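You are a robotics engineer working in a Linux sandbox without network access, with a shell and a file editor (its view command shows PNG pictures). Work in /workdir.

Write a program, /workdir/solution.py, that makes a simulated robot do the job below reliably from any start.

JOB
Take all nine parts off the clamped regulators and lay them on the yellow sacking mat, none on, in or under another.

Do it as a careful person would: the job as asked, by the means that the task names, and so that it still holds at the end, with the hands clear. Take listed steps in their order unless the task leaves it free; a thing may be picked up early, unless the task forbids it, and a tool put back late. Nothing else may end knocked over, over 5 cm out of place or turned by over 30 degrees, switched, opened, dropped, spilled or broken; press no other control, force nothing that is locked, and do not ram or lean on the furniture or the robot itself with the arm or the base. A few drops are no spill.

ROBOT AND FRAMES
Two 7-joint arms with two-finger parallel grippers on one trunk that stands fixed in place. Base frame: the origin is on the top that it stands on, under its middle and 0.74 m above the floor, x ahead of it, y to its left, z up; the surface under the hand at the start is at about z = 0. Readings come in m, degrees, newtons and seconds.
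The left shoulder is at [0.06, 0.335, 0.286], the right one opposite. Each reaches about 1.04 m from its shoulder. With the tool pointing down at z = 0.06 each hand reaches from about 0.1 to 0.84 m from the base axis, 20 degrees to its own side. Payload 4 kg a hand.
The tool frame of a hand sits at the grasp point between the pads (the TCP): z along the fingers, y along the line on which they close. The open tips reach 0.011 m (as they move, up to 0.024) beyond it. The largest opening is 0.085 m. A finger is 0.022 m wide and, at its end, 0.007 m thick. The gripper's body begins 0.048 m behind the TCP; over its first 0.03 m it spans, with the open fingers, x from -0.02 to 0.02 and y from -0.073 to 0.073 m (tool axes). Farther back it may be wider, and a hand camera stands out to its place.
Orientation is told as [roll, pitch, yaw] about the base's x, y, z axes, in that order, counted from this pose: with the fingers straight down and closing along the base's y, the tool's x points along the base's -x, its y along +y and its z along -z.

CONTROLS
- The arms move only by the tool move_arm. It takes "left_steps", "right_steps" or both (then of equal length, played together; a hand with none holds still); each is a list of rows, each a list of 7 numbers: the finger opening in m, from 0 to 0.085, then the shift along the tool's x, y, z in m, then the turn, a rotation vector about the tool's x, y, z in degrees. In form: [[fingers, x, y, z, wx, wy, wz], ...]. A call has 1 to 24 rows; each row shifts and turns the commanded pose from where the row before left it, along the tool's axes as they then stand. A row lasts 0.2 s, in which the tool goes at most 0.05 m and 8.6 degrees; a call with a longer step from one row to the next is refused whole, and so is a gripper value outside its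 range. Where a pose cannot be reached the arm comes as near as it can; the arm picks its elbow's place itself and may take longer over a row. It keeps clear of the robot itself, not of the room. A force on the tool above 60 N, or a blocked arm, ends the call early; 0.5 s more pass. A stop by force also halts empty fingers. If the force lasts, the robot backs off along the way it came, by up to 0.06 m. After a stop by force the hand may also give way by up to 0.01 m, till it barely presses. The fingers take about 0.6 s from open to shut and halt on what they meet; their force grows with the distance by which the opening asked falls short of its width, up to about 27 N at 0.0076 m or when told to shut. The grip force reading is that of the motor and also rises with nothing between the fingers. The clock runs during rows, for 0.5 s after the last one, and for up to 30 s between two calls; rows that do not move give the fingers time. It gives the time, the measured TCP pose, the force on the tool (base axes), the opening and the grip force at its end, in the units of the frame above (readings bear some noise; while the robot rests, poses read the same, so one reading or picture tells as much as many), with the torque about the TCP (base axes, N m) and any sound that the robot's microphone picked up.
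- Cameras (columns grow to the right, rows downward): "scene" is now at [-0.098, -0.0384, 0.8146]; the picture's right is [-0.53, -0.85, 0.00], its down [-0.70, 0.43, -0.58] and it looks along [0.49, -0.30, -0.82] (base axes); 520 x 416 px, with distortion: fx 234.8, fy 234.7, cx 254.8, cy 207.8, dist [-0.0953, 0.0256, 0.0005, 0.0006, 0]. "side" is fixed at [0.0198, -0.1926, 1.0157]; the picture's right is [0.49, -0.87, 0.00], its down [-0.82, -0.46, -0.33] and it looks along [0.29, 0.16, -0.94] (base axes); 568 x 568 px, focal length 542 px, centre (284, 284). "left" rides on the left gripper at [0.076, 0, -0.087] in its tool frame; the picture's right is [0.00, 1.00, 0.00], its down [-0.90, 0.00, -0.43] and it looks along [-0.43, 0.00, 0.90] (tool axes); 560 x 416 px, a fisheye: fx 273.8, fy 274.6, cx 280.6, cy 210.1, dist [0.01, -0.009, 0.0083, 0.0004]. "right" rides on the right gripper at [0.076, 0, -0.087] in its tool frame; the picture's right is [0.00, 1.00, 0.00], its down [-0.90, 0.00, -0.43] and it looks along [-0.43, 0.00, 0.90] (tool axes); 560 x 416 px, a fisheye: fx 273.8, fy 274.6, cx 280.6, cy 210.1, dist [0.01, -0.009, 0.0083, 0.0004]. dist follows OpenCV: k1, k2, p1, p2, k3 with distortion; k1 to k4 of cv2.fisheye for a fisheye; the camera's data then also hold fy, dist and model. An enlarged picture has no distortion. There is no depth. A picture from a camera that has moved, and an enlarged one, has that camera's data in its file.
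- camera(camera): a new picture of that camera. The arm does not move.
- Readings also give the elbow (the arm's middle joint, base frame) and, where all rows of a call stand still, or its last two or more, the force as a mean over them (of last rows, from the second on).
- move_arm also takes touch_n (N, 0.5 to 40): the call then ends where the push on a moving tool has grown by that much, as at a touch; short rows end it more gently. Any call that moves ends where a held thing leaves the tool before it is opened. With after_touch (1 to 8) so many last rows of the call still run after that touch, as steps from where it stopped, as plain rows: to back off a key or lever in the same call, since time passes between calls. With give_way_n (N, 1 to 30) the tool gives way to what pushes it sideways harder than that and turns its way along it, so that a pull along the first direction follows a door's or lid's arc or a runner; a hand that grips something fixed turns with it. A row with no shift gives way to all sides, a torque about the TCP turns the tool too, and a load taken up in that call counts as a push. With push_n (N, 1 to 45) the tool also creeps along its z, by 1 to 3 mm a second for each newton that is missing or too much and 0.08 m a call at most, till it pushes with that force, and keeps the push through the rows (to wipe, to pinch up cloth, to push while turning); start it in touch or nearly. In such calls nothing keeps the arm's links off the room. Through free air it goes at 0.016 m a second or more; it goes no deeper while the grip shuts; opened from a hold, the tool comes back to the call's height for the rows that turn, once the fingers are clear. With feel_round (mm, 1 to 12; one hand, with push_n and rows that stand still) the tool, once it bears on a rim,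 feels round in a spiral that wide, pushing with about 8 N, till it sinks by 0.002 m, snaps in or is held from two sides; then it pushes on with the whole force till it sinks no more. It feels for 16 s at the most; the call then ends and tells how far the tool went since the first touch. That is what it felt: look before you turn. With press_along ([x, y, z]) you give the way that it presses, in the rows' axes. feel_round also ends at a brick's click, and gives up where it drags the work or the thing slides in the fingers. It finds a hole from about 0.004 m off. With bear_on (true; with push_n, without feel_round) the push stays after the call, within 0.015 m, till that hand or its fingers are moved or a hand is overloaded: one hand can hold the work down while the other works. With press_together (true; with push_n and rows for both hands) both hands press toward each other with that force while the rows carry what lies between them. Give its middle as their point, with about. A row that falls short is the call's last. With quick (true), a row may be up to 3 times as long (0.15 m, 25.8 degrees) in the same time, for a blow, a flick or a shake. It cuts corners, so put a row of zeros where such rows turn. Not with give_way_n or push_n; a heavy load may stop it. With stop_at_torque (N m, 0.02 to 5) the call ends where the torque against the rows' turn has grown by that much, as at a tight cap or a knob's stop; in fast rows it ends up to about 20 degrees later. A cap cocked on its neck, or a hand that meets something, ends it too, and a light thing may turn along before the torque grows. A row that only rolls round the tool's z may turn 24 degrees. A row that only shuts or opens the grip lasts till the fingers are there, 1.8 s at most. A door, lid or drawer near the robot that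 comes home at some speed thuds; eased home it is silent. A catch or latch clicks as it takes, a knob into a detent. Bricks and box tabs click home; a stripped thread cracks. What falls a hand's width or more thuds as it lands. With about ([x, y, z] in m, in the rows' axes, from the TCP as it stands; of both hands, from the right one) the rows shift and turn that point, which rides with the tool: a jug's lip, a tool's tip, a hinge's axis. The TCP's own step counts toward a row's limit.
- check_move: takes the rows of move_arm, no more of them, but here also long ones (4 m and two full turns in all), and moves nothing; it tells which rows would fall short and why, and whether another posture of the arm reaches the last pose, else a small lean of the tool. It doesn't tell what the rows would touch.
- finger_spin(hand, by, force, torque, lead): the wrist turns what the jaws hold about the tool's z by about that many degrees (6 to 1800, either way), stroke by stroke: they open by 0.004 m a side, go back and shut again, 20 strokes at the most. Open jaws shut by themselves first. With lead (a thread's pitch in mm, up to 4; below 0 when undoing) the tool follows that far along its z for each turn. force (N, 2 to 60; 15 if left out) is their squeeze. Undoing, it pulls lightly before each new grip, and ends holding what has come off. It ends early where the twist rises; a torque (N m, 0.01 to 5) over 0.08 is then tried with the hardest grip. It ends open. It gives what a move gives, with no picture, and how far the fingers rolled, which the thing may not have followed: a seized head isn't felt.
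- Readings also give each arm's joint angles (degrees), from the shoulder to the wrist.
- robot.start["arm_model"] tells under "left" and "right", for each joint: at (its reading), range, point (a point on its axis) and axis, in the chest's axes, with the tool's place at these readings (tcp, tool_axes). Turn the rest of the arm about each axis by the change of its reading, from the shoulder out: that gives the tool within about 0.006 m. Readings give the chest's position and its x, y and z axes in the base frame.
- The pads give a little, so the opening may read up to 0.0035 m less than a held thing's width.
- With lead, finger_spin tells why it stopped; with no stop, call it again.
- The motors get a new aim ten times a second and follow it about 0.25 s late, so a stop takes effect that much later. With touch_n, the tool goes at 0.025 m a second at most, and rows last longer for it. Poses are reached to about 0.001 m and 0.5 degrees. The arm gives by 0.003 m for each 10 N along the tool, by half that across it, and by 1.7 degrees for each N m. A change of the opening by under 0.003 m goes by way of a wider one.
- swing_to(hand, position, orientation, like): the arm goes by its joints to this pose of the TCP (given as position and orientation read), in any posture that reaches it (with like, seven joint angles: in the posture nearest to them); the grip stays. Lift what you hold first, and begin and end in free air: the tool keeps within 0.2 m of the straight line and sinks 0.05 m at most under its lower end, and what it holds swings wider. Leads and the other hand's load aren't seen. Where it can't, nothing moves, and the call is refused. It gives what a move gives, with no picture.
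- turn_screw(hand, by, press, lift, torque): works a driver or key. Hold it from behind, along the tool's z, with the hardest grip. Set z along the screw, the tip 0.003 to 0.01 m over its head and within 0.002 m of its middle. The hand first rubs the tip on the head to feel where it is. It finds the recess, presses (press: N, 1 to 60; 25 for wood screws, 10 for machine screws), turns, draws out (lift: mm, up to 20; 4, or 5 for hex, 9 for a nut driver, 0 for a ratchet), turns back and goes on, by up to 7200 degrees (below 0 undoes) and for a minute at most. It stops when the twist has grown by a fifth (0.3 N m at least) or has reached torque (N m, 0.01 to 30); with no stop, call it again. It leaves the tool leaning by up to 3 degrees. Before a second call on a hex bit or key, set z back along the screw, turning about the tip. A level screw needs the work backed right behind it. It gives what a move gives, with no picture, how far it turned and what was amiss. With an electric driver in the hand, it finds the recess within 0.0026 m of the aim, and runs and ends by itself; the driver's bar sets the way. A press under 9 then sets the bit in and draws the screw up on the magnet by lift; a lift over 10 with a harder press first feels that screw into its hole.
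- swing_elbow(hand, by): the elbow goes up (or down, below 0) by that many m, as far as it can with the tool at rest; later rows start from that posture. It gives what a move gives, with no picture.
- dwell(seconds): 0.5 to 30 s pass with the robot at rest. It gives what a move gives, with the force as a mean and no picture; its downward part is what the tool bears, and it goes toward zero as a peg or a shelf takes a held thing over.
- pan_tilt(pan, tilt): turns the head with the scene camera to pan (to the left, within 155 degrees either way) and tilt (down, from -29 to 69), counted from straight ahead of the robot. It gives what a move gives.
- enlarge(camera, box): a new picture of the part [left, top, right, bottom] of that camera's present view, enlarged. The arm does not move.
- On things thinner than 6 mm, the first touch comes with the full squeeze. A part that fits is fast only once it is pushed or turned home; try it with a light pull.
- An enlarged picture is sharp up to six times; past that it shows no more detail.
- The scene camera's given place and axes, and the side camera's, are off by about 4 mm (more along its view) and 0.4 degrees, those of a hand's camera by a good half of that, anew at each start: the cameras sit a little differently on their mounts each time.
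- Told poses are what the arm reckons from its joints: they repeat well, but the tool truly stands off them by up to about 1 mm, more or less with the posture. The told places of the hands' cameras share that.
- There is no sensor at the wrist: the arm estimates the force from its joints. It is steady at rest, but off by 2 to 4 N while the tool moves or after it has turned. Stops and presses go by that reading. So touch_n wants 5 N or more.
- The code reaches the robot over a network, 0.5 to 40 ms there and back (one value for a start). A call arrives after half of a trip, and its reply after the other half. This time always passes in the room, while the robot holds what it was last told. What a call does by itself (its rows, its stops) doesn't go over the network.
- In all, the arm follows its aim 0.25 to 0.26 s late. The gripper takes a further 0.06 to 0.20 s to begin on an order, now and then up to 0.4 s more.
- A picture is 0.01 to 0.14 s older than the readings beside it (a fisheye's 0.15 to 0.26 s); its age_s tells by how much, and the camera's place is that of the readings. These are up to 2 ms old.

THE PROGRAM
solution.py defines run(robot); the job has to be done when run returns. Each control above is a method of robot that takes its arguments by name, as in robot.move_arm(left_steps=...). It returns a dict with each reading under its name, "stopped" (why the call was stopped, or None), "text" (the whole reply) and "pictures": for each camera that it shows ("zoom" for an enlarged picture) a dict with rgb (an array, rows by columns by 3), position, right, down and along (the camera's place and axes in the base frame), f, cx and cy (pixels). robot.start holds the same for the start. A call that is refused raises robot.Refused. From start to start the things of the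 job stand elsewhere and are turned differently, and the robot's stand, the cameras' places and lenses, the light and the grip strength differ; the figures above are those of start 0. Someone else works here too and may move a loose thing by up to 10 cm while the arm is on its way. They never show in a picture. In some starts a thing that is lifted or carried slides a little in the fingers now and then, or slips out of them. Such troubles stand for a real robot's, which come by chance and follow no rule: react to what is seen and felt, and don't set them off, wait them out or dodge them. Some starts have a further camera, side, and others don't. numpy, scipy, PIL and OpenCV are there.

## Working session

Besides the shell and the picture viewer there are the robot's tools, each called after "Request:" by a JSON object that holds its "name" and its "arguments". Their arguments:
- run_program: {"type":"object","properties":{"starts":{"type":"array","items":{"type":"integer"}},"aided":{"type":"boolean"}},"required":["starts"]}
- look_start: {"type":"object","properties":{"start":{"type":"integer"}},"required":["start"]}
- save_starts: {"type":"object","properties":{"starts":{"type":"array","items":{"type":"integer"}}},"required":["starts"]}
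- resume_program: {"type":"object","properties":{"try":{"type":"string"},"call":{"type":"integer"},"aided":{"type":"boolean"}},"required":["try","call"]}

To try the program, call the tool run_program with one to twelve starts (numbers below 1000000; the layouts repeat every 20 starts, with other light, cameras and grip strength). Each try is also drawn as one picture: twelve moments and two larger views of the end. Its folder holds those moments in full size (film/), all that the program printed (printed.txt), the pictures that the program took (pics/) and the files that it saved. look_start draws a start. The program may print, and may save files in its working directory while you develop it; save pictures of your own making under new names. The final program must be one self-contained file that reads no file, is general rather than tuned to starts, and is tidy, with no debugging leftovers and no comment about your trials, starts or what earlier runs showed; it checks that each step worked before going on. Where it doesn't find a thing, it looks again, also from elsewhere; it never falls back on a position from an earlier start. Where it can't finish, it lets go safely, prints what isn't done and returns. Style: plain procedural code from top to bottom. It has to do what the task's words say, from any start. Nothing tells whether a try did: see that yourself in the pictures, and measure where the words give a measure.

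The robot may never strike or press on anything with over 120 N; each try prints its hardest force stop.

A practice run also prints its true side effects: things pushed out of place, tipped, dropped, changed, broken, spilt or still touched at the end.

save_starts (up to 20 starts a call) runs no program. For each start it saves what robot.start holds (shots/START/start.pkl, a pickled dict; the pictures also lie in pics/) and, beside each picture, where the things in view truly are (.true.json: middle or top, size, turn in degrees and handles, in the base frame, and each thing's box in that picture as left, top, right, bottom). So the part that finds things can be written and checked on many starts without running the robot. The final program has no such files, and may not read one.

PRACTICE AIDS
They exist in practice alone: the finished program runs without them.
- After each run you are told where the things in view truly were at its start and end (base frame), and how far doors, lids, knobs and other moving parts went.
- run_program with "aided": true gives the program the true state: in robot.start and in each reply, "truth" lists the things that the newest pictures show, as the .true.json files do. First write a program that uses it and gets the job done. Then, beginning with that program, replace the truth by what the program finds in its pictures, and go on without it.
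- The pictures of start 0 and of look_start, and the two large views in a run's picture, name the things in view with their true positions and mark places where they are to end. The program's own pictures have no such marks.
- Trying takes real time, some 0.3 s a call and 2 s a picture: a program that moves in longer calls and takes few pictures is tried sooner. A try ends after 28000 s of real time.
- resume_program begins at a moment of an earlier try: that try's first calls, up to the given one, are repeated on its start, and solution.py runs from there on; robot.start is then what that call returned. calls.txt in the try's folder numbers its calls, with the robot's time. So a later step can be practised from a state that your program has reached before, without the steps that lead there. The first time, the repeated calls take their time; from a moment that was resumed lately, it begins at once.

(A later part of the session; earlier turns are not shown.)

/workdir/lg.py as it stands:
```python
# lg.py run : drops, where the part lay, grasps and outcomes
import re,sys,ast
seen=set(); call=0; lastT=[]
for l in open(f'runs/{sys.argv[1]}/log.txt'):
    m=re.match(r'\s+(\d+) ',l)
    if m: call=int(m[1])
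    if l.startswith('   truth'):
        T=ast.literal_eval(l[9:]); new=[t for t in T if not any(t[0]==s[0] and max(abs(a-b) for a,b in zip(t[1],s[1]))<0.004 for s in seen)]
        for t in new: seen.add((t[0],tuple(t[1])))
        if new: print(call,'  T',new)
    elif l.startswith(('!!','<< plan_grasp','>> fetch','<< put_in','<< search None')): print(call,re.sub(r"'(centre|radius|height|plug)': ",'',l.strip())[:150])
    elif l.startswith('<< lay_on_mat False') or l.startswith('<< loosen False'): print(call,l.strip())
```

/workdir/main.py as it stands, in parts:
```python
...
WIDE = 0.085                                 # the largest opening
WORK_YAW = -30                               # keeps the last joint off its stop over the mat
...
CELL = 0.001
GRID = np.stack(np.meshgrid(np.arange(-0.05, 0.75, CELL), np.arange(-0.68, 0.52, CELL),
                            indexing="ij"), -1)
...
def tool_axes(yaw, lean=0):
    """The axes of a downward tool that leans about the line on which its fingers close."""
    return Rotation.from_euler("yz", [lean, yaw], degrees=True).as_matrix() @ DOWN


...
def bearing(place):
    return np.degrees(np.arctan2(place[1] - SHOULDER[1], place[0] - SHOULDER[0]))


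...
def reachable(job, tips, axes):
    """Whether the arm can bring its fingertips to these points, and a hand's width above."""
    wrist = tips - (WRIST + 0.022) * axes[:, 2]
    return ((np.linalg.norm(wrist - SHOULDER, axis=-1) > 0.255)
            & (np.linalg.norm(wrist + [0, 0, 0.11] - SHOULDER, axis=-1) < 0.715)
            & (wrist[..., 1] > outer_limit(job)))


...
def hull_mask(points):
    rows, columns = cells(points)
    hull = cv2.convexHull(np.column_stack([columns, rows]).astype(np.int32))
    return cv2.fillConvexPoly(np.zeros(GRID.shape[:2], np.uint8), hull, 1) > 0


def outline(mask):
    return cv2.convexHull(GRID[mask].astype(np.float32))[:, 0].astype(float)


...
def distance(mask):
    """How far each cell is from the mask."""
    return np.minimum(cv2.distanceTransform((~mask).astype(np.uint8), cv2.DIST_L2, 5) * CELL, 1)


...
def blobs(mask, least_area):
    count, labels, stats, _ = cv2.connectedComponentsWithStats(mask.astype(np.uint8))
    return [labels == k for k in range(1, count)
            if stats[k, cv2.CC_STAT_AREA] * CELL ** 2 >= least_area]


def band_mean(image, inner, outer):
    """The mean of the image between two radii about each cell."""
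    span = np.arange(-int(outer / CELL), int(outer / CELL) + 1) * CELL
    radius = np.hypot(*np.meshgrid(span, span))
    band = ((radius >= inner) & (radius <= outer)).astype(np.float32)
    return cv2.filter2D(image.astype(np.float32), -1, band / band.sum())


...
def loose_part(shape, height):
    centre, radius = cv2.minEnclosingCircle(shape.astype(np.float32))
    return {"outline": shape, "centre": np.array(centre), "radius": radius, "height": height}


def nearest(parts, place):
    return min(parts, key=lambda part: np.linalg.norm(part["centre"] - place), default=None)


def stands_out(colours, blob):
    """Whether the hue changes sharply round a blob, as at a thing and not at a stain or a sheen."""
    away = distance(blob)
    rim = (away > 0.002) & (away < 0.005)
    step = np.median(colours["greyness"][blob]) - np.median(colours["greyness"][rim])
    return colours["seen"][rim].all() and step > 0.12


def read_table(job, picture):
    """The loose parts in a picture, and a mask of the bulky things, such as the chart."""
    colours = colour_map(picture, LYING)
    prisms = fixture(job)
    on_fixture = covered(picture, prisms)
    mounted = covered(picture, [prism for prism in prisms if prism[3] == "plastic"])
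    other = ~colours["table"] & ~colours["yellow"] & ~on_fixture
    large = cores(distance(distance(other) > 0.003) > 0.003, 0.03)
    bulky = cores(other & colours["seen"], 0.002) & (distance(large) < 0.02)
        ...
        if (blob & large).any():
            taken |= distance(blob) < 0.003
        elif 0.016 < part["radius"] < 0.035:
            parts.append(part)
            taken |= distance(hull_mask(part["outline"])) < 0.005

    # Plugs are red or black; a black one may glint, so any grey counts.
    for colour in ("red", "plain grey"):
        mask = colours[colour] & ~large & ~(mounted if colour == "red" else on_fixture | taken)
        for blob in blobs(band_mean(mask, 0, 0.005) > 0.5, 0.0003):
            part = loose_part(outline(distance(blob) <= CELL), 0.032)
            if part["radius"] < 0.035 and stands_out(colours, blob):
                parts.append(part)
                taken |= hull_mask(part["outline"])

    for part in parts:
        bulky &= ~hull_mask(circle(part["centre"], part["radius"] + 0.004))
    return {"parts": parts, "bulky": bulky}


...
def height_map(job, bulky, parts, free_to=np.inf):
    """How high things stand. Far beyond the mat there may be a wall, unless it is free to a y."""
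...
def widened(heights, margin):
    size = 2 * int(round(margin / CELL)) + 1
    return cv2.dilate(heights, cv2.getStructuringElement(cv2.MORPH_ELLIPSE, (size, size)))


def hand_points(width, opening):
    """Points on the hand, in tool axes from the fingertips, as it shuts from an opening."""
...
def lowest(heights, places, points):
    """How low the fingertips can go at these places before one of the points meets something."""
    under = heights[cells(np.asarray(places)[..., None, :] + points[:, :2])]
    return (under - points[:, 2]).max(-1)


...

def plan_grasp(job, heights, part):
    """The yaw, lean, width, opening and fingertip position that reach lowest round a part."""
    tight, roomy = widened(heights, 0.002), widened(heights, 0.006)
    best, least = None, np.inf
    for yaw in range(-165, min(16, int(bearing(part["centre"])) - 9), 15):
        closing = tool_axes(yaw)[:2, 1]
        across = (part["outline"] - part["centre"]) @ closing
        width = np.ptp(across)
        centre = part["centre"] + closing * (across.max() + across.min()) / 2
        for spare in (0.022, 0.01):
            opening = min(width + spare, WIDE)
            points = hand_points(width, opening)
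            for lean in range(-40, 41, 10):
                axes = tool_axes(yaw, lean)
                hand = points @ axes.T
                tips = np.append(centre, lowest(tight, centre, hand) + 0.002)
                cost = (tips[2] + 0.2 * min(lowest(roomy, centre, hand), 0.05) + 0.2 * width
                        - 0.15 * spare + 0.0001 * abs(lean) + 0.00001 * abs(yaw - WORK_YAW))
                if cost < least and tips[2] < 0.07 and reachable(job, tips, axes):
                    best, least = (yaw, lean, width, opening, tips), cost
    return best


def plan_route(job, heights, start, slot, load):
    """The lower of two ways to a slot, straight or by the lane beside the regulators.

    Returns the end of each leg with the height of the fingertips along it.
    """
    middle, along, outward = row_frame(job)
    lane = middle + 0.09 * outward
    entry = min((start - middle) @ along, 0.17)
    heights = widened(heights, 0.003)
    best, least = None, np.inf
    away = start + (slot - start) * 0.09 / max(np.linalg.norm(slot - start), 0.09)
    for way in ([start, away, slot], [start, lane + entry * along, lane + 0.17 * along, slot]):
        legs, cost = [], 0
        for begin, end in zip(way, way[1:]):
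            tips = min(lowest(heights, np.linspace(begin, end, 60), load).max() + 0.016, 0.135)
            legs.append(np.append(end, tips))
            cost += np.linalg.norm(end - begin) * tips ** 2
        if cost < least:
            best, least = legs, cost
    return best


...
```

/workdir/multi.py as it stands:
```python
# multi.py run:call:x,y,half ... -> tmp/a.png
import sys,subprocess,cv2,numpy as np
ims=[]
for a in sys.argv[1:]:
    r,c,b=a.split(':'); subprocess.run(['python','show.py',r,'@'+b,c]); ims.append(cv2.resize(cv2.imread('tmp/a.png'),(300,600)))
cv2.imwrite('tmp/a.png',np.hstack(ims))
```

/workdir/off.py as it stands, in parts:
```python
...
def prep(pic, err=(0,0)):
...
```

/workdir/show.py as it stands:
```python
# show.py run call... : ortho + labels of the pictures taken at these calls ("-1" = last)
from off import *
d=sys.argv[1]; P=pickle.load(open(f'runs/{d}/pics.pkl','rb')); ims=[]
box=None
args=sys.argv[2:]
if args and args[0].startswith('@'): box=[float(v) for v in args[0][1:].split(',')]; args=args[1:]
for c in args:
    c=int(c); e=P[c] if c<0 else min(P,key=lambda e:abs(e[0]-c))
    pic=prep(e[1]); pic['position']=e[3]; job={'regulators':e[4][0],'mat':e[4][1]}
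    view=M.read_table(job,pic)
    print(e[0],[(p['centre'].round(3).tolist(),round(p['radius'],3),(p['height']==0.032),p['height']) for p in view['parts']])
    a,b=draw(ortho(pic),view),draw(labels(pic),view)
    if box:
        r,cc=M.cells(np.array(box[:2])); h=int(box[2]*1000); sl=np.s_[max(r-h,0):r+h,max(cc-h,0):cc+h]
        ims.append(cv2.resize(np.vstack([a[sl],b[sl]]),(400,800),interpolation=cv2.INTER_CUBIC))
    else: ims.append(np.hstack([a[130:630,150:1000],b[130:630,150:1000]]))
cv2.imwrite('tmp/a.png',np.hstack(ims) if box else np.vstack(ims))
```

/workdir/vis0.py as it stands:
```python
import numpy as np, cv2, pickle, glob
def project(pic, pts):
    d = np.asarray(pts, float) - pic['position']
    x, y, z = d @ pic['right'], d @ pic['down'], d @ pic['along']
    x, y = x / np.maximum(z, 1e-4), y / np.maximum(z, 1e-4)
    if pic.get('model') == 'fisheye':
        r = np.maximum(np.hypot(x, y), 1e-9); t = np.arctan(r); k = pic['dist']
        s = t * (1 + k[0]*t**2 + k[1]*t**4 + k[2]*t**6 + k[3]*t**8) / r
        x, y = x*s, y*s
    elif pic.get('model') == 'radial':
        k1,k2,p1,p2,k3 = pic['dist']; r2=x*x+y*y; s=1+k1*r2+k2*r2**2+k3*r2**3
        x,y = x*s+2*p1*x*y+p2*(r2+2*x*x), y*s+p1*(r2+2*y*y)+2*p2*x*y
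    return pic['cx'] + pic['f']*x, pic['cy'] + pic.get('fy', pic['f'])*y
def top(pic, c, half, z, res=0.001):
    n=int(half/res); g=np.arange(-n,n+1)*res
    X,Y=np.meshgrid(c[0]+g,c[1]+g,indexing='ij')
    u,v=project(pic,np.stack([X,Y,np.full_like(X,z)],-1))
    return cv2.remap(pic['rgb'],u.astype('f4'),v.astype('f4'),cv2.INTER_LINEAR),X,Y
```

View /workdir/tmp/a.png

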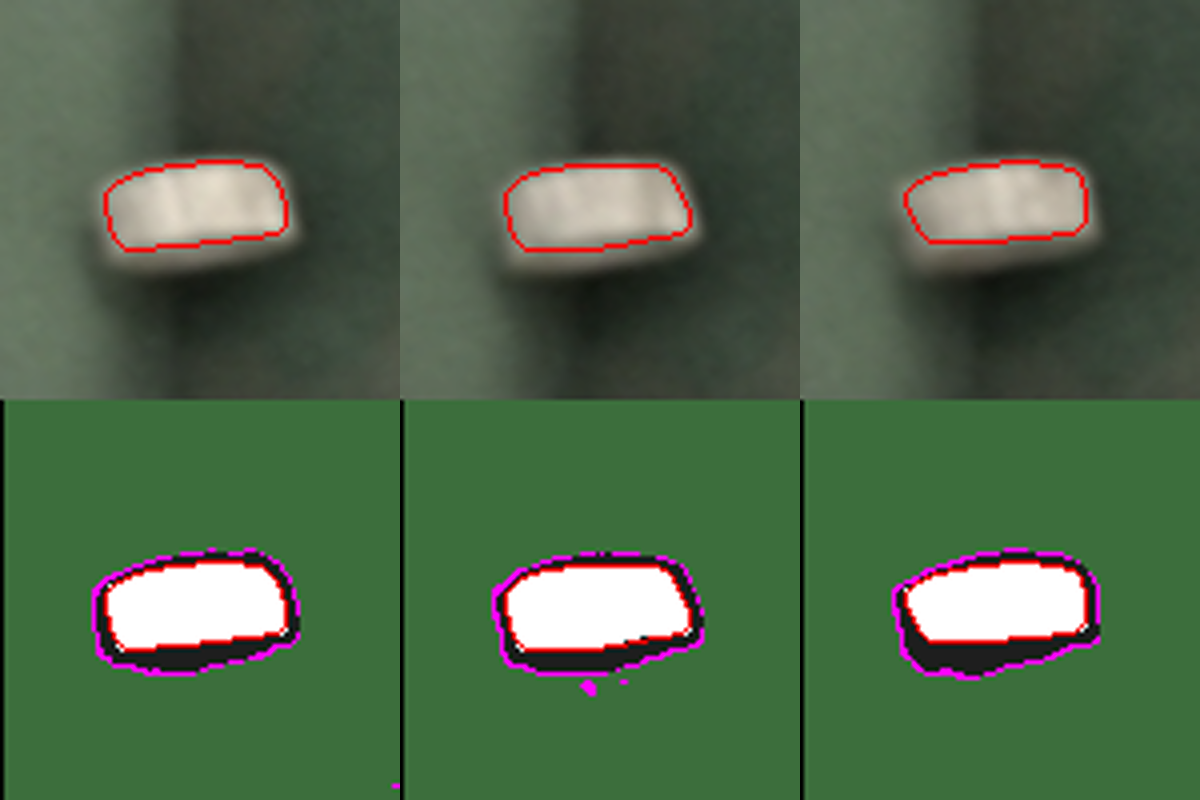

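```bash
cd /workdir && sed -i 's/for lean in range(-40, 41, 10):/for lean in range(-30, 31, 10):/' main.py && cp main.py tmp/main_021.py && cat main.py harness.py drops.py > solution.py
```

```text
(no output)
```

Request:
{"name": "run_program", "arguments": {"starts": [140,142,177,126,129,135,147,158], "aided": true}}

```text
start 140: the program ran to its end; ended at 754 s after 314 calls; force stops 0; side effects: none; picture: runs/021_start140/film.png
truly, at the start (base frame, m): yellow sacking mat top [0.335, -0.31, 0.0], turned -90.0 degrees; cream neck collar middle [0.275, 0.113, 0.053], turned -90.0 degrees; cream neck collar middle [0.275, 0.015, 0.053], turned -90.0 degrees; cream neck collar middle [0.275, -0.083, 0.053], turned -90.0 degrees; white lock ring middle [0.275, 0.113, 0.069], turned -90.0 degrees; white lock ring middle [0.275, 0.015, 0.069], turned -90.0 degrees; white lock ring middle [0.275, -0.083, 0.069], turned -90.0 degrees; red dust plug middle [0.275, 0.113, 0.083], turned -90.0 degrees; black dust plug middle [0.275, 0.015, 0.083], turned -90.0 degrees; red dust plug middle [0.275, -0.083, 0.083], turned -90.0 degrees; stripping chart middle [0.603, -0.069, 0.132], turned -97.0 degrees; clamped regulators middle [0.275, 0.015, 0.04], turned -90.0 degrees
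truly, at the end (base frame, m): yellow sacking mat top [0.335, -0.31, 0.0], turned -90.0 degrees; cream neck collar middle [0.362, -0.223, 0.007], turned -93.0 degrees; cream neck collar middle [0.42, -0.363, 0.007], turned -107.0 degrees; cream neck collar middle [0.351, -0.309, 0.007], turned -94.0 degrees; white lock ring middle [0.363, -0.353, 0.008], turned -93.0 degrees; white lock ring middle [0.396, -0.274, 0.008], turned -92.0 degrees; white lock ring middle [0.33, -0.404, 0.008], turned -94.0 degrees; red dust plug middle [0.381, -0.408, 0.015], turned -57.0 degrees; black dust plug middle [0.429, -0.405, 0.015], turned -85.0 degrees; red dust plug middle [0.302, -0.222, 0.015], turned 106.0 degrees; stripping chart middle [0.603, -0.069, 0.132], turned -97.0 degrees; clamped regulators middle [0.275, 0.015, 0.04], turned -90.0 degrees
A dust plug slipped from the fingers.
A dust plug slipped from the fingers.
A neck collar slipped from the fingers.
Done: all 9 parts lie apart on the mat.
{'elbow': -0.4971, 'calls': 314, 'force': 5.645352070508977, 'warn': 16, 'swing_elbow': 16, 'swing_to': 1, 'drops': 5, 'search': 3, 'fetch': 4} time 754.2

start 142: the program ran to its end; ended at 2492 s after 1696 calls; force stops 0; side effects: none; picture: runs/021_start142/film.png
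truly, at the start (base frame, m): yellow sacking mat top [0.335, -0.26, 0.0], turned -90.0 degrees; cream neck collar middle [0.275, 0.163, 0.053], turned -90.0 degrees; cream neck collar middle [0.275, 0.065, 0.053], turned -90.0 degrees; cream neck collar middle [0.275, -0.033, 0.053], turned -90.0 degrees; white lock ring middle [0.275, 0.163, 0.069], turned -90.0 degrees; white lock ring middle [0.275, 0.065, 0.069], turned -90.0 degrees; white lock ring middle [0.275, -0.033, 0.069], turned -90.0 degrees; red dust plug middle [0.275, 0.163, 0.083], turned -90.0 degrees; black dust plug middle [0.275, 0.065, 0.083], turned -90.0 degrees; red dust plug middle [0.275, -0.033, 0.083], turned -90.0 degrees; stripping chart middle [0.572, -0.01, 0.132], turned -100.0 degrees; clamped regulators middle [0.275, 0.065, 0.04], turned -90.0 degrees
truly, at the end (base frame, m): 
A dust plug slipped from the fingers.
A dust plug slipped from the fingers.
A lock ring slipped from the fingers.
A lock ring slipped from the fingers.
A neck collar slipped from the fingers.
A neck collar slipped from the fingers.
Not done: 8 of 9 parts were last seen lying apart on the mat.
{'elbow': -0.4111, 'calls': 1696, 'force': 5.914389233048498, 'warn': 16, 'swing_elbow': 16, 'drops': 7, 'search': 41, 'fetch': 32} time 2491.8

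start 177: the program ran to its end; ended at 711 s after 298 calls; force stops 0; side effects: none; picture: runs/021_start177/film.png
truly, at the start (base frame, m): yellow sacking mat top [0.285, -0.21, 0.0], turned -90.0 degrees; cream neck collar middle [0.225, 0.213, 0.053], turned -90.0 degrees; cream neck collar middle [0.225, 0.115, 0.053], turned -90.0 degrees; cream neck collar middle [0.225, 0.017, 0.053], turned -90.0 degrees; white lock ring middle [0.225, 0.213, 0.069], turned -90.0 degrees; white lock ring middle [0.225, 0.115, 0.069], turned -90.0 degrees; white lock ring middle [0.225, 0.017, 0.069], turned -90.0 degrees; red dust plug middle [0.225, 0.213, 0.083], turned -90.0 degrees; black dust plug middle [0.225, 0.115, 0.083], turned -90.0 degrees; red dust plug middle [0.225, 0.017, 0.083], turned -90.0 degrees; stripping chart middle [0.524, 0.08, 0.132], turned -102.0 degrees; clamped regulators middle [0.225, 0.115, 0.04], turned -90.0 degrees
truly, at the end (base frame, m): yellow sacking mat top [0.285, -0.21, 0.0], turned -90.0 degrees; cream neck collar middle [0.26, -0.288, 0.007], turned -93.0 degrees; cream neck collar middle [0.239, -0.152, 0.007], turned -90.0 degrees; cream neck collar middle [0.322, -0.109, 0.007], turned -91.0 degrees; white lock ring middle [0.276, -0.2, 0.008], turned -86.0 degrees; white lock ring middle [0.331, -0.216, 0.008], turned -95.0 degrees; white lock ring middle [0.366, -0.264, 0.008], turned -92.0 degrees; red dust plug middle [0.308, -0.276, 0.015], turned -90.0 degrees; black dust plug middle [0.333, -0.317, 0.015], turned -80.0 degrees; red dust plug middle [0.379, -0.317, 0.015], turned -89.0 degrees; stripping chart middle [0.524, 0.08, 0.132], turned -102.0 degrees; clamped regulators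 middle [0.225, 0.115, 0.04], turned -90.0 degrees
A lock ring slipped from the fingers.
A lock ring slipped from the fingers.
A neck collar slipped from the fingers.
A neck collar slipped from the fingers.
Done: all 9 parts lie apart on the mat.
{'elbow': -0.3731, 'calls': 298, 'force': 8.438601779915913, 'warn': 10, 'swing_elbow': 10, 'fetch': 3, 'drops': 4, 'search': 2} time 710.9

start 126: the program ran to its end; ended at 1083 s after 589 calls; force stops 0; side effects: none; picture: runs/021_start126/film.png
truly, at the start (base frame, m): yellow sacking mat top [0.335, -0.21, 0.0], turned -90.0 degrees; cream neck collar middle [0.275, 0.213, 0.053], turned -90.0 degrees; cream neck collar middle [0.275, 0.115, 0.053], turned -90.0 degrees; cream neck collar middle [0.275, 0.017, 0.053], turned -90.0 degrees; white lock ring middle [0.275, 0.213, 0.069], turned -90.0 degrees; white lock ring middle [0.275, 0.115, 0.069], turned -90.0 degrees; white lock ring middle [0.275, 0.017, 0.069], turned -90.0 degrees; red dust plug middle [0.275, 0.213, 0.083], turned -90.0 degrees; black dust plug middle [0.275, 0.115, 0.083], turned -90.0 degrees; red dust plug middle [0.275, 0.017, 0.083], turned -90.0 degrees; stripping chart middle [0.584, 0.036, 0.132], turned -88.0 degrees; clamped regulators middle [0.275, 0.115, 0.04], turned -90.0 degrees
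truly, at the end (base frame, m): yellow sacking mat top [0.335, -0.21, 0.0], turned -90.0 degrees; cream neck collar middle [0.42, -0.138, 0.007], turned -120.0 degrees; cream neck collar middle [0.391, -0.2, 0.007], turned -90.0 degrees; cream neck collar middle [0.278, -0.195, 0.007], turned -89.0 degrees; white lock ring middle [0.3, -0.252, 0.008], turned -91.0 degrees; white lock ring middle [0.359, -0.26, 0.008], turned -91.0 degrees; white lock ring middle [0.318, -0.311, 0.008], turned -91.0 degrees; red dust plug middle [0.433, -0.277, 0.014], turned -71.0 degrees; black dust plug middle [0.369, -0.312, 0.015], turned -89.0 degrees; red dust plug middle [0.414, -0.251, 0.014], turned -64.0 degrees; clamped regulators middle [0.275, 0.115, 0.04], turned -90.0 degrees; stripping chart middle [0.584, 0.036, 0.132], turned -88.0 degrees
A dust plug slipped from the fingers.
Not done: 8 of 9 parts were last seen lying apart on the mat.
{'elbow': -0.3801, 'calls': 589, 'force': 5.9715994507334464, 'drops': 1, 'warn': 16, 'swing_elbow': 16, 'fetch': 3, 'search': 9} time 1083.0

start 129: the program ran to its end; ended at 755 s after 325 calls; force stops 0; side effects: none; picture: runs/021_start129/film.png
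truly, at the start (base frame, m): yellow sacking mat top [0.335, -0.21, 0.0], turned -90.0 degrees; cream neck collar middle [0.275, 0.213, 0.053], turned -90.0 degrees; cream neck collar middle [0.275, 0.115, 0.053], turned -90.0 degrees; cream neck collar middle [0.275, 0.017, 0.053], turned -90.0 degrees; white lock ring middle [0.275, 0.213, 0.069], turned -90.0 degrees; white lock ring middle [0.275, 0.115, 0.069], turned -90.0 degrees; white lock ring middle [0.275, 0.017, 0.069], turned -90.0 degrees; red dust plug middle [0.275, 0.213, 0.083], turned -90.0 degrees; black dust plug middle [0.275, 0.115, 0.083], turned -90.0 degrees; red dust plug middle [0.275, 0.017, 0.083], turned -90.0 degrees; stripping chart middle [0.595, 0.016, 0.132], turned -82.0 degrees; clamped regulators middle [0.275, 0.115, 0.04], turned -90.0 degrees
truly, at the end (base frame, m): yellow sacking mat top [0.335, -0.21, 0.0], turned -90.0 degrees; cream neck collar middle [0.416, -0.216, 0.007], turned -126.0 degrees; cream neck collar middle [0.307, -0.253, 0.007], turned -90.0 degrees; cream neck collar middle [0.288, -0.108, 0.007], turned -92.0 degrees; white lock ring middle [0.306, -0.184, 0.008], turned -92.0 degrees; white lock ring middle [0.367, -0.264, 0.008], turned -86.0 degrees; white lock ring middle [0.323, -0.312, 0.008], turned -92.0 degrees; red dust plug middle [0.424, -0.265, 0.015], turned -89.0 degrees; black dust plug middle [0.375, -0.317, 0.015], turned -89.0 degrees; red dust plug middle [0.422, -0.318, 0.015], turned -90.0 degrees; stripping chart middle [0.595, 0.016, 0.132], turned -82.0 degrees; clamped regulators middle [0.275, 0.115, 0.04], turned -90.0 degrees
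A dust plug slipped from the fingers.
A lock ring slipped from the fingers.
A neck collar slipped from the fingers.
A neck collar slipped from the fingers.
Done: all 9 parts lie apart on the mat.
{'elbow': -0.374, 'calls': 325, 'force': 13.224598292575847, 'warn': 14, 'swing_elbow': 14, 'search': 3, 'fetch': 4, 'drops': 6} time 754.9

start 135: the program ran to its end; ended at 678 s after 282 calls; force stops 0; side effects: none; picture: runs/021_start135/film.png
truly, at the start (base frame, m): yellow sacking mat top [0.335, -0.21, 0.0], turned -90.0 degrees; cream neck collar middle [0.275, 0.213, 0.053], turned -90.0 degrees; cream neck collar middle [0.275, 0.115, 0.053], turned -90.0 degrees; cream neck collar middle [0.275, 0.017, 0.053], turned -90.0 degrees; white lock ring middle [0.275, 0.213, 0.069], turned -90.0 degrees; white lock ring middle [0.275, 0.115, 0.069], turned -90.0 degrees; white lock ring middle [0.275, 0.017, 0.069], turned -90.0 degrees; red dust plug middle [0.275, 0.213, 0.083], turned -90.0 degrees; black dust plug middle [0.275, 0.115, 0.083], turned -90.0 degrees; red dust plug middle [0.275, 0.017, 0.083], turned -90.0 degrees; stripping chart middle [0.619, 0.062, 0.132], turned -90.0 degrees; clamped regulators middle [0.275, 0.115, 0.04], turned -90.0 degrees
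truly, at the end (base frame, m): yellow sacking mat top [0.335, -0.21, 0.0], turned -90.0 degrees; cream neck collar middle [0.421, -0.191, 0.007], turned -90.0 degrees; cream neck collar middle [0.333, -0.162, 0.007], turned -90.0 degrees; cream neck collar middle [0.294, -0.231, 0.007], turned -16.0 degrees; white lock ring middle [0.366, -0.216, 0.008], turned 58.0 degrees; white lock ring middle [0.347, -0.261, 0.008], turned -93.0 degrees; white lock ring middle [0.41, -0.268, 0.008], turned -91.0 degrees; red dust plug middle [0.326, -0.316, 0.015], turned -90.0 degrees; black dust plug middle [0.372, -0.322, 0.014], turned 33.0 degrees; red dust plug middle [0.419, -0.319, 0.015], turned -76.0 degrees; stripping chart middle [0.619, 0.062, 0.132], turned -90.0 degrees; clamped regulators middle [0.275, 0.115, 0.04], turned -90.0 degrees
A dust plug slipped from the fingers.
A neck collar slipped from the fingers.
Done: all 9 parts lie apart on the mat.
{'elbow': -0.3708, 'calls': 282, 'force': 4.527692569068709, 'warn': 14, 'swing_elbow': 14, 'drops': 4, 'search': 1, 'fetch': 3} time 678.1

start 147: the program ran to its end; ended at 1238 s after 702 calls; force stops 0; side effects: none; picture: runs/021_start147/film.png
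truly, at the start (base frame, m): yellow sacking mat top [0.335, -0.21, 0.0], turned -90.0 degrees; cream neck collar middle [0.275, 0.213, 0.053], turned -90.0 degrees; cream neck collar middle [0.275, 0.115, 0.053], turned -90.0 degrees; cream neck collar middle [0.275, 0.017, 0.053], turned -90.0 degrees; white lock ring middle [0.275, 0.213, 0.069], turned -90.0 degrees; white lock ring middle [0.275, 0.115, 0.069], turned -90.0 degrees; white lock ring middle [0.275, 0.017, 0.069], turned -90.0 degrees; red dust plug middle [0.275, 0.213, 0.083], turned -90.0 degrees; black dust plug middle [0.275, 0.115, 0.083], turned -90.0 degrees; red dust plug middle [0.275, 0.017, 0.083], turned -90.0 degrees; stripping chart middle [0.576, 0.04, 0.132], turned -93.0 degrees; clamped regulators middle [0.275, 0.115, 0.04], turned -90.0 degrees
truly, at the end (base frame, m): yellow sacking mat top [0.335, -0.21, 0.0], turned -90.0 degrees; cream neck collar middle [0.34, -0.195, 0.007], turned -93.0 degrees; cream neck collar middle [0.407, -0.208, 0.007], turned -90.0 degrees; cream neck collar middle [0.299, -0.253, 0.007], turned -91.0 degrees; white lock ring middle [0.477, 0.22, 0.009], turned -107.0 degrees; white lock ring middle [0.36, -0.256, 0.008], turned -93.0 degrees; white lock ring middle [0.331, -0.312, 0.008], turned 159.0 degrees; red dust plug middle [0.412, -0.267, 0.015], turned -33.0 degrees; black dust plug middle [0.38, -0.317, 0.015], turned -90.0 degrees; red dust plug middle [0.43, -0.316, 0.015], turned -101.0 degrees; clamped regulators middle [0.275, 0.115, 0.04], turned -90.0 degrees; stripping chart middle [0.576, 0.04, 0.132], turned -93.0 degrees
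A dust plug slipped from the fingers.
A lock ring slipped from the fingers.
A lock ring slipped from the fingers.
A neck collar slipped from the fingers.
Not done: 8 of 9 parts were last seen lying apart on the mat.
{'elbow': -0.367, 'calls': 702, 'force': 4.465422712353221, 'warn': 14, 'swing_elbow': 14, 'drops': 4, 'search': 26, 'fetch': 21} time 1238.3

start 158: the program ran to its end; ended at 936 s after 435 calls; force stops 0; side effects: none; picture: runs/021_start158/film.png
truly, at the start (base frame, m): yellow sacking mat top [0.335, -0.21, 0.0], turned -90.0 degrees; cream neck collar middle [0.275, 0.213, 0.053], turned -90.0 degrees; cream neck collar middle [0.275, 0.115, 0.053], turned -90.0 degrees; cream neck collar middle [0.275, 0.017, 0.053], turned -90.0 degrees; white lock ring middle [0.275, 0.213, 0.069], turned -90.0 degrees; white lock ring middle [0.275, 0.115, 0.069], turned -90.0 degrees; white lock ring middle [0.275, 0.017, 0.069], turned -90.0 degrees; red dust plug middle [0.275, 0.213, 0.083], turned -90.0 degrees; black dust plug middle [0.275, 0.115, 0.083], turned -90.0 degrees; red dust plug middle [0.275, 0.017, 0.083], turned -90.0 degrees; stripping chart middle [0.613, 0.09, 0.132], turned -95.0 degrees; clamped regulators middle [0.275, 0.115, 0.04], turned -90.0 degrees
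truly, at the end (base frame, m): yellow sacking mat top [0.335, -0.21, 0.0], turned -90.0 degrees; cream neck collar middle [0.28, -0.211, 0.007], turned -117.0 degrees; cream neck collar middle [0.35, -0.164, 0.007], turned -115.0 degrees; cream neck collar middle [0.413, -0.186, 0.007], turned -90.0 degrees; white lock ring middle [0.364, -0.238, 0.008], turned -9.0 degrees; white lock ring middle [0.421, -0.126, 0.008], turned -100.0 degrees; white lock ring middle [0.421, -0.25, 0.008], turned -99.0 degrees; red dust plug middle [0.322, -0.311, 0.015], turned -132.0 degrees; black dust plug middle [0.372, -0.287, 0.015], turned -107.0 degrees; red dust plug middle [0.425, -0.314, 0.015], turned -90.0 degrees; clamped regulators middle [0.275, 0.115, 0.04], turned -90.0 degrees; stripping chart middle [0.613, 0.09, 0.132], turned -95.0 degrees
A dust plug slipped from the fingers.
A dust plug slipped from the fingers.
A lock ring slipped from the fingers.
A lock ring slipped from the fingers.
A lock ring slipped from the fingers.
A neck collar slipped from the fingers.
Done: all 9 parts lie apart on the mat.
{'elbow': -0.3689, 'calls': 435, 'force': 8.532877591996735, 'search': 5, 'warn': 13, 'swing_elbow': 13, 'fetch': 9, 'drops': 7} time 936.0
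```

```bash
cd /workdir && for s in 142 126 147; do echo == $s; python lg.py 021_start$s | awk '!s[substr($0,index($0," "),34)]++' | cut -c1-170 | head -42; done
```

```text
== 142
30 << put_in_order 0
47   T [('red plug', [0.419, -0.368, 0.015], 0)]
47 << put_in_order 1
55 !! drop at [0.288 0.065 0.137] width 0.022
57 << lay_on_mat False
69   T [('black plug', [0.336, 0.146, 0.014], 50)]
73 >> fetch [{[0.3366, 0.1473], 0.0145, 0.032}]
76 << plan_grasp [0, 10, 0.028, 0.05, [0.3362, 0.148, 0.0039]]
96   T [('black plug', [0.369, -0.367, 0.014], 49)]
96 << put_in_order 2
105 !! drop at [0.3   0.164 0.137] width 0.022
118   T [('red plug', [0.532, 0.229, 0.015], 110)]
149 >> fetch [{[0.5296, 0.2319], 0.0187, 0.032}]
152 << plan_grasp None
187 >> fetch [{[0.5293, 0.2324], 0.0189, 0.032}]
225 >> fetch [{[0.5298, 0.232], 0.0186, 0.032}]
266 << search None
275 !! mislay [ 0.38 -0.28]
288   T [('white ring', [0.38, -0.279, 0.008], 0)]
321 >> fetch [{[0.5293, 0.2318], 0.019, 0.032}]
360 >> fetch [{[0.5301, 0.2313], 0.019, 0.032}]
440 << put_in_order 3
450 !! drop at [0.305 0.065 0.12 ] width 0.0407
465   T [('white ring', [0.461, 0.075, 0.008], 180)]
469 >> fetch [{[0.4595, 0.076], 0.0206, 0.017}]
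472 << plan_grasp [-15, -20, 0.041, 0.063, [0.461, 0.0755, 0.0058]]
483   T [('white ring', [0.439, 0.159, 0.008], 180)]
487 >> fetch [{[0.437, 0.1597], 0.0206, 0.017}]
490 << plan_grasp [-30, 0, 0.041, 0.063, [0.4386, 0.1599, 0.002]]
580 >> fetch [{[0.529, 0.2317], 0.0192, 0.032}]
618 >> fetch [{[0.5302, 0.2319], 0.0189, 0.032}]
659 << put_in_order 4
675 !! drop at [ 0.321 -0.264  0.041] width 0.0405
800 >> fetch [{[0.5306, 0.2315], 0.0186, 0.032}]
841 << put_in_order 5
848 !! drop at [ 0.336 -0.032  0.12 ] width 0.0476
865 >> fetch [{[0.3554, -0.0424], 0.0241, 0.017}]
868 << plan_grasp [-15, 0, 0.048, 0.07, [0.356, -0.0425, 0.002]]
915 >> fetch [{[0.5299, 0.2321], 0.0185, 0.032}]
1032 << put_in_order 6
1039 !! drop at [0.337 0.065 0.119] width 0.0476
1057 >> fetch [{[0.3448, 0.058], 0.0241, 0.017}]
== 126
29 << put_in_order 0
38 !! drop at [ 0.404 -0.267  0.057] width 0.022
40 << lay_on_mat False
52   T [('red plug', [0.398, -0.257, 0.014], 49)]
52 << put_in_order 1
73   T [('black plug', [0.425, -0.316, 0.015], 0)]
73 << put_in_order 2
81 !! mislay [ 0.425 -0.319]
96   T [('red plug', [0.425, -0.318, 0.044], 0)]
96 >> fetch [{[0.434, -0.3296], 0.0226, 0.032}]
99 << plan_grasp [-30, 0, 0.0355, 0.0575, [0.4241, -0.3198, 0.002]]
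113   T [('red plug', [0.433, -0.277, 0.014], 50), ('black plug', [0.369, -0.312, 0.015], 0), ('red plug', [0.414, -0.251, 0.014], 49)]
149 << search None
169   T [('white ring', [0.318, -0.311, 0.008], 0)]
205 << put_in_order 3
226   T [('white ring', [0.359, -0.26, 0.008], 0)]
262 << put_in_order 4
285   T [('white ring', [0.3, -0.252, 0.008], 0)]
320 << put_in_order 5
326 !! mislay [ 0.345 -0.15 ]
337   T [('cream collar', [0.345, -0.15, 0.007], 0)]
372 << put_in_order 6
390   T [('cream collar', [0.391, -0.199, 0.007], 0)]
425 << put_in_order 7
431 !! mislay [ 0.36  -0.188]
444   T [('cream collar', [0.359, -0.187, 0.021], 0)]
444 >> fetch [{[0.3441, -0.1524], 0.0241, 0.017}]
447 << plan_grasp [-60, 0, 0.048, 0.07, [0.3452, -0.1516, 0.002]]
461   T [('cream collar', [0.356, -0.195, 0.015], 23), ('cream collar', [0.278, -0.195, 0.007], 0)]
461 >> fetch [{[0.3538, -0.196], 0.0241, 0.017}]
464 << plan_grasp [-15, 0, 0.048, 0.058, [0.3541, -0.1956, 0.002]]
478   T [('cream collar', [0.42, -0.138, 0.007], 0)]
512 << put_in_order 8
== 147
30 << put_in_order 0
47   T [('red plug', [0.43, -0.316, 0.015], 0)]
47 << put_in_order 1
66   T [('black plug', [0.38, -0.317, 0.015], 0)]
66 << put_in_order 2
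75 !! drop at [0.361 0.213 0.137] width 0.022
77 << lay_on_mat False
89   T [('red plug', [0.446, 0.214, 0.015], 110)]
93 >> fetch [{[0.444, 0.2123], 0.0178, 0.032}]
96 << plan_grasp [-30, -10, 0.0314, 0.0534, [0.4444, 0.2116, 0.0039]]
113   T [('red plug', [0.412, -0.267, 0.015], 109)]
113 << put_in_order 3
123 !! drop at [ 0.284 -0.035  0.121] width 0.0404
137   T [('white ring', [0.336, -0.082, 0.008], 180)]
137 >> fetch [{[0.3345, -0.0829], 0.0206, 0.017}]
140 << plan_grasp [-30, 0, 0.041, 0.063, [0.3352, -0.083, 0.002]]
155   T [('white ring', [0.331, -0.312, 0.008], 180)]
155 << put_in_order 4
178   T [('white ring', [0.36, -0.256, 0.008], 0)]
178 << put_in_order 5
190 !! drop at [0.312 0.212 0.121] width 0.0408
206   T [('white ring', [0.477, 0.22, 0.009], 3)]
210 >> fetch [{[0.4725, 0.22], 0.0206, 0.017}]
213 << plan_grasp None
221 >> fetch [{[0.4718, 0.2197], 0.0206, 0.017}]
232 >> fetch [{[0.4731, 0.2202], 0.0206, 0.017}]
274 << search None
291   T [('cream collar', [0.299, -0.253, 0.007], 0)]
306 >> fetch [{[0.472, 0.22], 0.0206, 0.017}]
317 >> fetch [{[0.4724, 0.2198], 0.0206, 0.017}]
359 << put_in_order 6
376   T [('cream collar', [0.407, -0.208, 0.007], 0)]
444 << put_in_order 7
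453 !! drop at [0.364 0.048 0.039] width 0.0476
468   T [('cream collar', [0.366, 0.045, 0.007], 0)]
472 >> fetch [{[0.3645, 0.045], 0.0241, 0.017}]
475 << plan_grasp [-30, 0, 0.048, 0.07, [0.3652, 0.044, 0.002]]
490   T [('cream collar', [0.34, -0.195, 0.007], 0)]
517 >> fetch [{[0.4725, 0.2195], 0.0206, 0.017}]
559 << put_in_order 8
567 >> fetch [{[0.4728, 0.2201], 0.0206, 0.017}]
578 >> fetch [{[0.4727, 0.2201], 0.0206, 0.017}]
```

```bash
cd /workdir && python multi.py 021_start142:152:0.5,0.2,0.16 021_start147:213:0.47,0.18,0.16 021_start126:113:0.42,-0.27,0.06 021_start126:478:0.38,-0.23,0.13; python - <<'E'
import cv2
im=cv2.imread('/workdir/tmp/a.png'); cv2.imwrite('/workdir/tmp/a.png',cv2.resize(im,None,fx=1.3,fy=1.3))
E
```

```text
153 [([0.529, 0.23], 0.018, True, 0.032)]
214 [([0.474, 0.22], 0.021, False, 0.017), ([0.359, -0.255], 0.024, False, 0.017), ([0.414, -0.271], 0.024, True, 0.032), ([0.432, -0.322], 0.027, True, 0.032)]
114 [([0.421, -0.265], 0.033, True, 0.032), ([0.368, -0.312], 0.015, True, 0.032)]
479 [([0.277, -0.196], 0.024, False, 0.017), ([0.299, -0.253], 0.021, False, 0.017), ([0.317, -0.31], 0.021, False, 0.017), ([0.357, -0.26], 0.021, False, 0.017), ([0.389, -0.201], 0.024, False, 0.017), ([0.417, -0.14], 0.024, False, 0.017), ([0.421, -0.265], 0.033, True, 0.032), ([0.368, -0.312], 0.015, True, 0.032)]
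```

View /workdir/tmp/a.png

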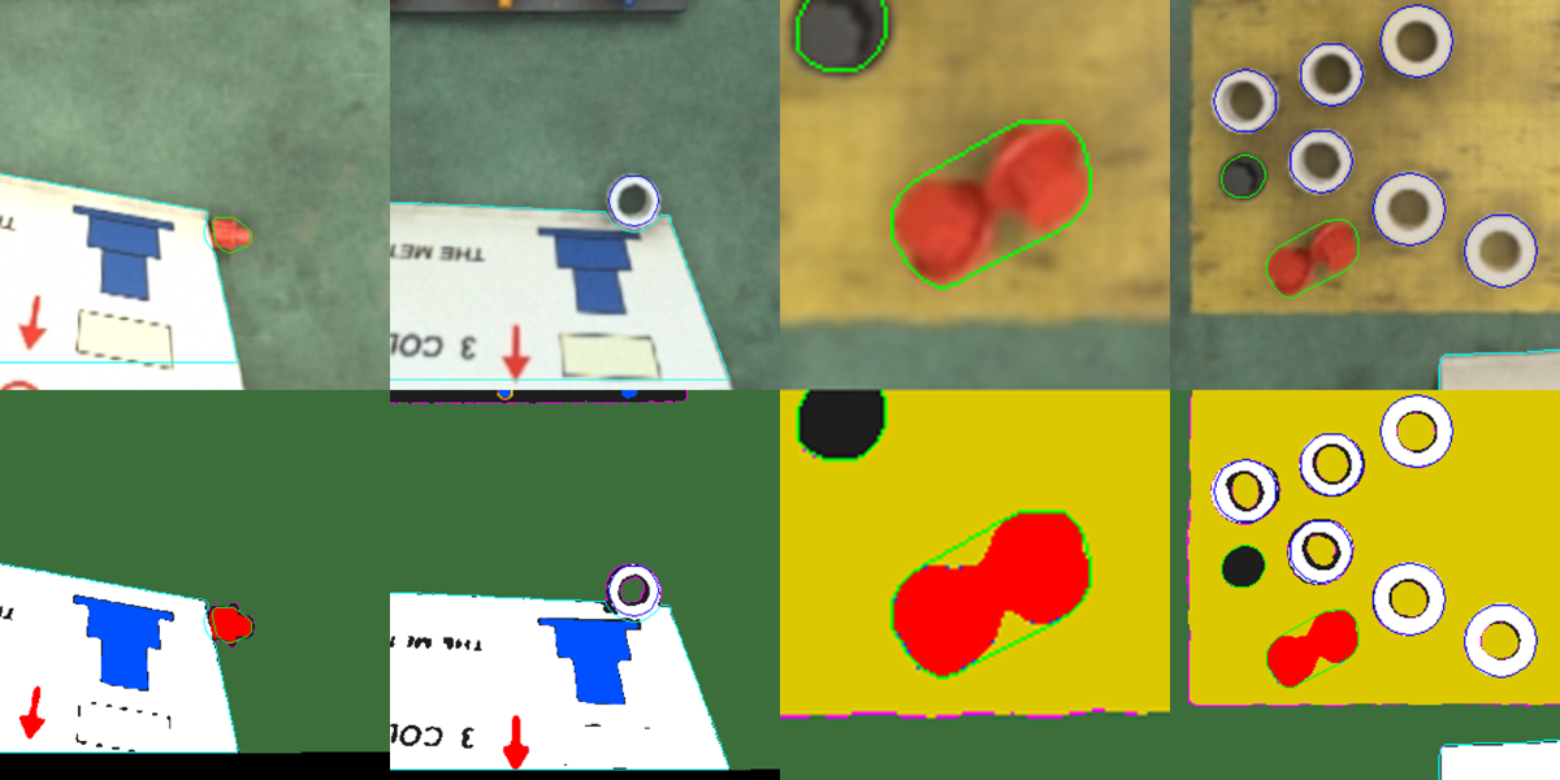

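```bash
cd /workdir && python - <<'E'
import pickle,numpy as np
P=pickle.load(open('runs/021_start142/pics.pkl','rb'))
e=[e for e in P if e[0]==153][0]
print(e[3]); 
for t in e[2]:
    if 'chart' in t['name'] or 'plug' in t['name']: print(t)
import cv2
ims=[]
for r,c in (('021_start142',153),('021_start147',214)):
    P=pickle.load(open(f'runs/{r}/pics.pkl','rb')); e=[e for e in P if e[0]==c][0]; ims.append(e[1]['rgb'][...,::-1]); print(e[3])
cv2.imwrite('tmp/a.png',np.hstack(ims+[cv2.resize(cv2.imread('start0/pics/000_scene.png'),(520,416))]))
E
```

```text
[0.4015  0.09965 0.3882 ]
{'name': 'red dust plug', 'centre': [0.532, 0.229, 0.015], 'size': [0.032, 0.031, 0.029], 'yaw': 143.0, 'tilt': 110, 'foot_top_z': [-0.01, 0.04]}
{'name': 'black dust plug', 'centre': [0.369, -0.367, 0.014], 'size': [0.032, 0.031, 0.029], 'yaw': 0.0, 'tilt': 49, 'foot_top_z': [-0.013, 0.04]}
{'name': 'red dust plug', 'centre': [0.419, -0.368, 0.015], 'size': [0.032, 0.031, 0.029], 'yaw': -90.0, 'tilt': 0, 'foot_top_z': [0.0, 0.029]}
{'name': 'stripping chart', 'centre': [0.572, -0.01, 0.132], 'size': [0.42, 0.188, 0.263], 'yaw': -100.0, 'tilt': 0, 'foot_top_z': [0.0, 0.263]}
[0.4015  0.09965 0.3882 ]
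[0.38105 0.1206  0.3883 ]
```

View /workdir/tmp/a.png

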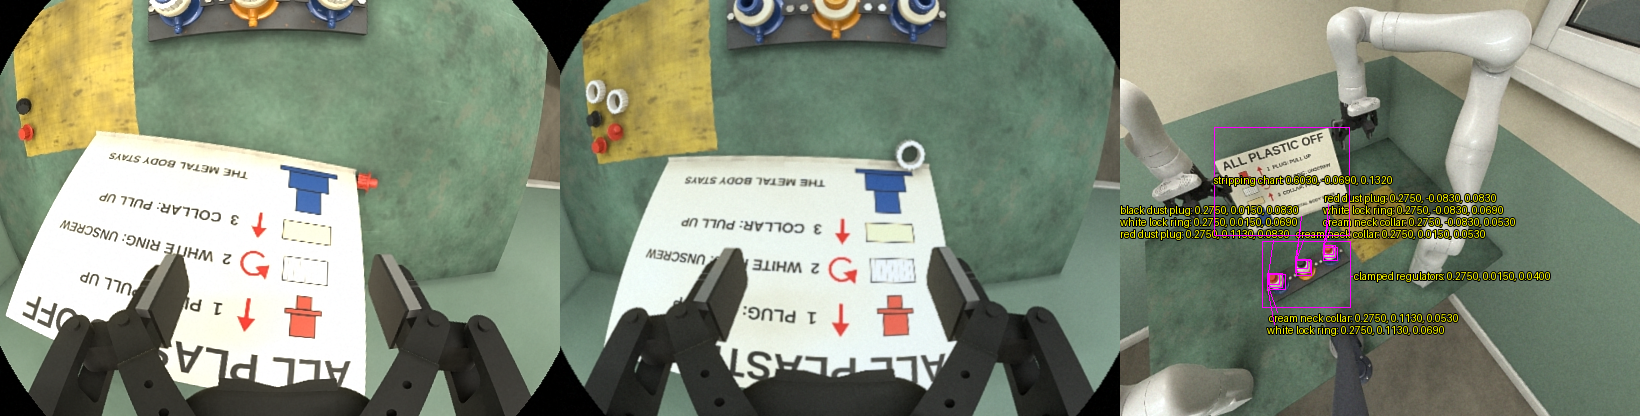

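```bash
cd /workdir && python - <<'E'
s=open('main.py').read()
s=s.replace('''def read_table(job, picture):''','''def plug_patches(mask):
    """The patches of a plug's size in a mask. One of twice that length is cut in two."""
    patches = []
    for blob in blobs(band_mean(mask, 0, 0.005) > 0.5, 0.0003):
        centre, radius = cv2.minEnclosingCircle(outline(blob).astype(np.float32))
        if radius < 0.028:
            patches.append(blob)
        elif radius < 0.042:
            lengthwise = np.linalg.svd(GRID[blob] - centre, full_matrices=False)[2][0]
            ahead = (GRID - centre) @ lengthwise > 0
            patches += [blob & ahead, blob & ~ahead]
    return patches


def read_table(job, picture):''')
s=s.replace('''        mask = colours[colour] & ~large & ~(mounted if colour == "red" else on_fixture | taken)
        for blob in blobs(band_mean(mask, 0, 0.005) > 0.5, 0.0003):
            part = loose_part(outline(distance(blob) <= CELL), 0.032)
            if part["radius"] < 0.035 and stands_out(colours, blob):
                parts.append(part)
                taken |= hull_mask(part["outline"])
''','''        known = large | (mounted if colour == "red" else on_fixture | taken)
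        for blob in plug_patches(colours[colour] & ~known):
            if stands_out(colours, blob):
                parts.append(loose_part(outline(distance(blob) <= CELL), 0.032))
                taken |= hull_mask(parts[-1]["outline"])
''')
old=s[s.index('def plan_grasp'):s.index('def plan_route')]
new='''def plan_grasp(job, heights, part):
    """The yaw, lean, width, opening and fingertip position that reach lowest round a part."""
    tight, roomy = widened(heights, 0.002), widened(heights, 0.006)
    best, least = None, np.inf
    for yaw in range(-165, min(16, int(bearing(part["centre"])) - 9), 15):
        sideways, closing = tool_axes(yaw)[:2, :2].T
        across = (part["outline"] - part["centre"]) @ closing
        width = np.ptp(across)
        middle = part["centre"] + closing * (across.max() + across.min()) / 2
        for spare, lean, aside in product((0.022, 0.01), range(-30, 31, 10), (0, -0.007, 0.007)):
            opening = min(width + spare, WIDE)
            axes = tool_axes(yaw, lean)
            hand = hand_points(width, opening) @ axes.T
            centre = middle + aside * sideways
            tips = np.append(centre, lowest(tight, centre, hand) + 0.002)
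            cost = (tips[2] + 0.2 * min(lowest(roomy, centre, hand), 0.05) + 0.2 * width
                    - 0.15 * spare + 1.5 * abs(aside) + 0.0001 * abs(lean)
                    + 0.00001 * abs(yaw - WORK_YAW))
            if cost < least and tips[2] < 0.07 and reachable(job, tips, axes):
                best, least = (yaw, lean, width, opening, tips), cost
    return best


'''
s=s.replace(old,new)
s=s.replace('import cv2\nimport numpy','from itertools import product\n\nimport cv2\nimport numpy')
open('main.py','w').write(s)
E
cat > t10.py <<'E'
# replan the grasps of stored fetches: t10.py run:call:x,y ...
from off import *
for a in sys.argv[1:]:
    r,c,xy=a.split(':'); P=pickle.load(open(f'runs/{r}/pics.pkl','rb')); e=min(P,key=lambda e:abs(e[0]-int(c)))
    pic=prep(e[1]); pic['position']=e[3]; job={'regulators':e[4][0],'mat':e[4][1]}
    view=M.read_table(job,pic); part=M.nearest(view['parts'],np.array(eval(xy)))
    others=[o for o in view['parts'] if o is not part]; t=time.time()
    g=M.plan_grasp(job,M.height_map(job,view['bulky'],others,part['centre'][1]-0.018),part)
    print(a,[(p['centre'].round(3).tolist(),round(p['radius'],3)) for p in view['parts']],'\n   ',g and [np.round(v,4).tolist() for v in g],round(time.time()-t,2))
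E
python t10.py 021_start142:153:0.53,0.23 021_start147:214:0.47,0.22 021_start126:114:0.42,-0.26 020_start16:22:0.236,-0.63 020_start16:44:0.236,-0.63 021_start142:473:0.46,0.075
```

```text
021_start142:153:0.53,0.23 [([0.529, 0.23], 0.018)] 
    None 0.57
021_start147:214:0.47,0.22 [([0.474, 0.22], 0.021), ([0.359, -0.255], 0.024), ([0.414, -0.271], 0.024), ([0.432, -0.322], 0.027)] 
    [0, -20, 0.041, 0.063, [0.4671, 0.2196, 0.0058]] 0.55
021_start126:114:0.42,-0.26 [([0.414, -0.252], 0.019), ([0.429, -0.278], 0.019), ([0.368, -0.312], 0.015)] 
    [-60, 0, 0.0352, 0.0572, [0.4139, -0.2513, 0.002]] 0.7
020_start16:22:0.236,-0.63 [([0.238, -0.632], 0.023), ([0.404, -0.422], 0.018), ([0.432, -0.381], 0.019), ([0.365, -0.4], 0.015)] 
    [-105, -30, 0.0288, 0.0508, [0.2396, -0.6247, 0.0075]] 0.25
020_start16:44:0.236,-0.63 [([0.238, -0.631], 0.023), ([0.404, -0.422], 0.018), ([0.432, -0.38], 0.019), ([0.366, -0.399], 0.015)] 
    [-105, -30, 0.0284, 0.0504, [0.24, -0.6241, 0.0075]] 0.23
021_start142:473:0.46,0.075 [([0.461, 0.075], 0.021), ([0.379, -0.278], 0.021), ([0.424, -0.366], 0.017), ([0.529, 0.231], 0.018)] 
    [-15, -20, 0.041, 0.063, [0.461, 0.0755, 0.0058]] 0.43
```

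```bash
cd /workdir && awk '/^ +473 /,/^ +484 /' runs/021_start142/log.txt | cut -c1-260; cat runs/021_start142/printed.txt | head; ls runs/021_start142
```

```text
A dust plug slipped from the fingers.
A dust plug slipped from the fingers.
A lock ring slipped from the fingers.
A lock ring slipped from the fingers.
A neck collar slipped from the fingers.
A neck collar slipped from the fingers.
Not done: 8 of 9 parts were last seen lying apart on the mat.
{'elbow': -0.4111, 'calls': 1696, 'force': 5.914389233048498, 'warn': 16, 'swing_elbow': 16, 'drops': 7, 'search': 41, 'fetch': 32} time 2491.8
calls.txt
film
film.png
log.txt
pics
pics.pkl
printed.txt
solution.py
```

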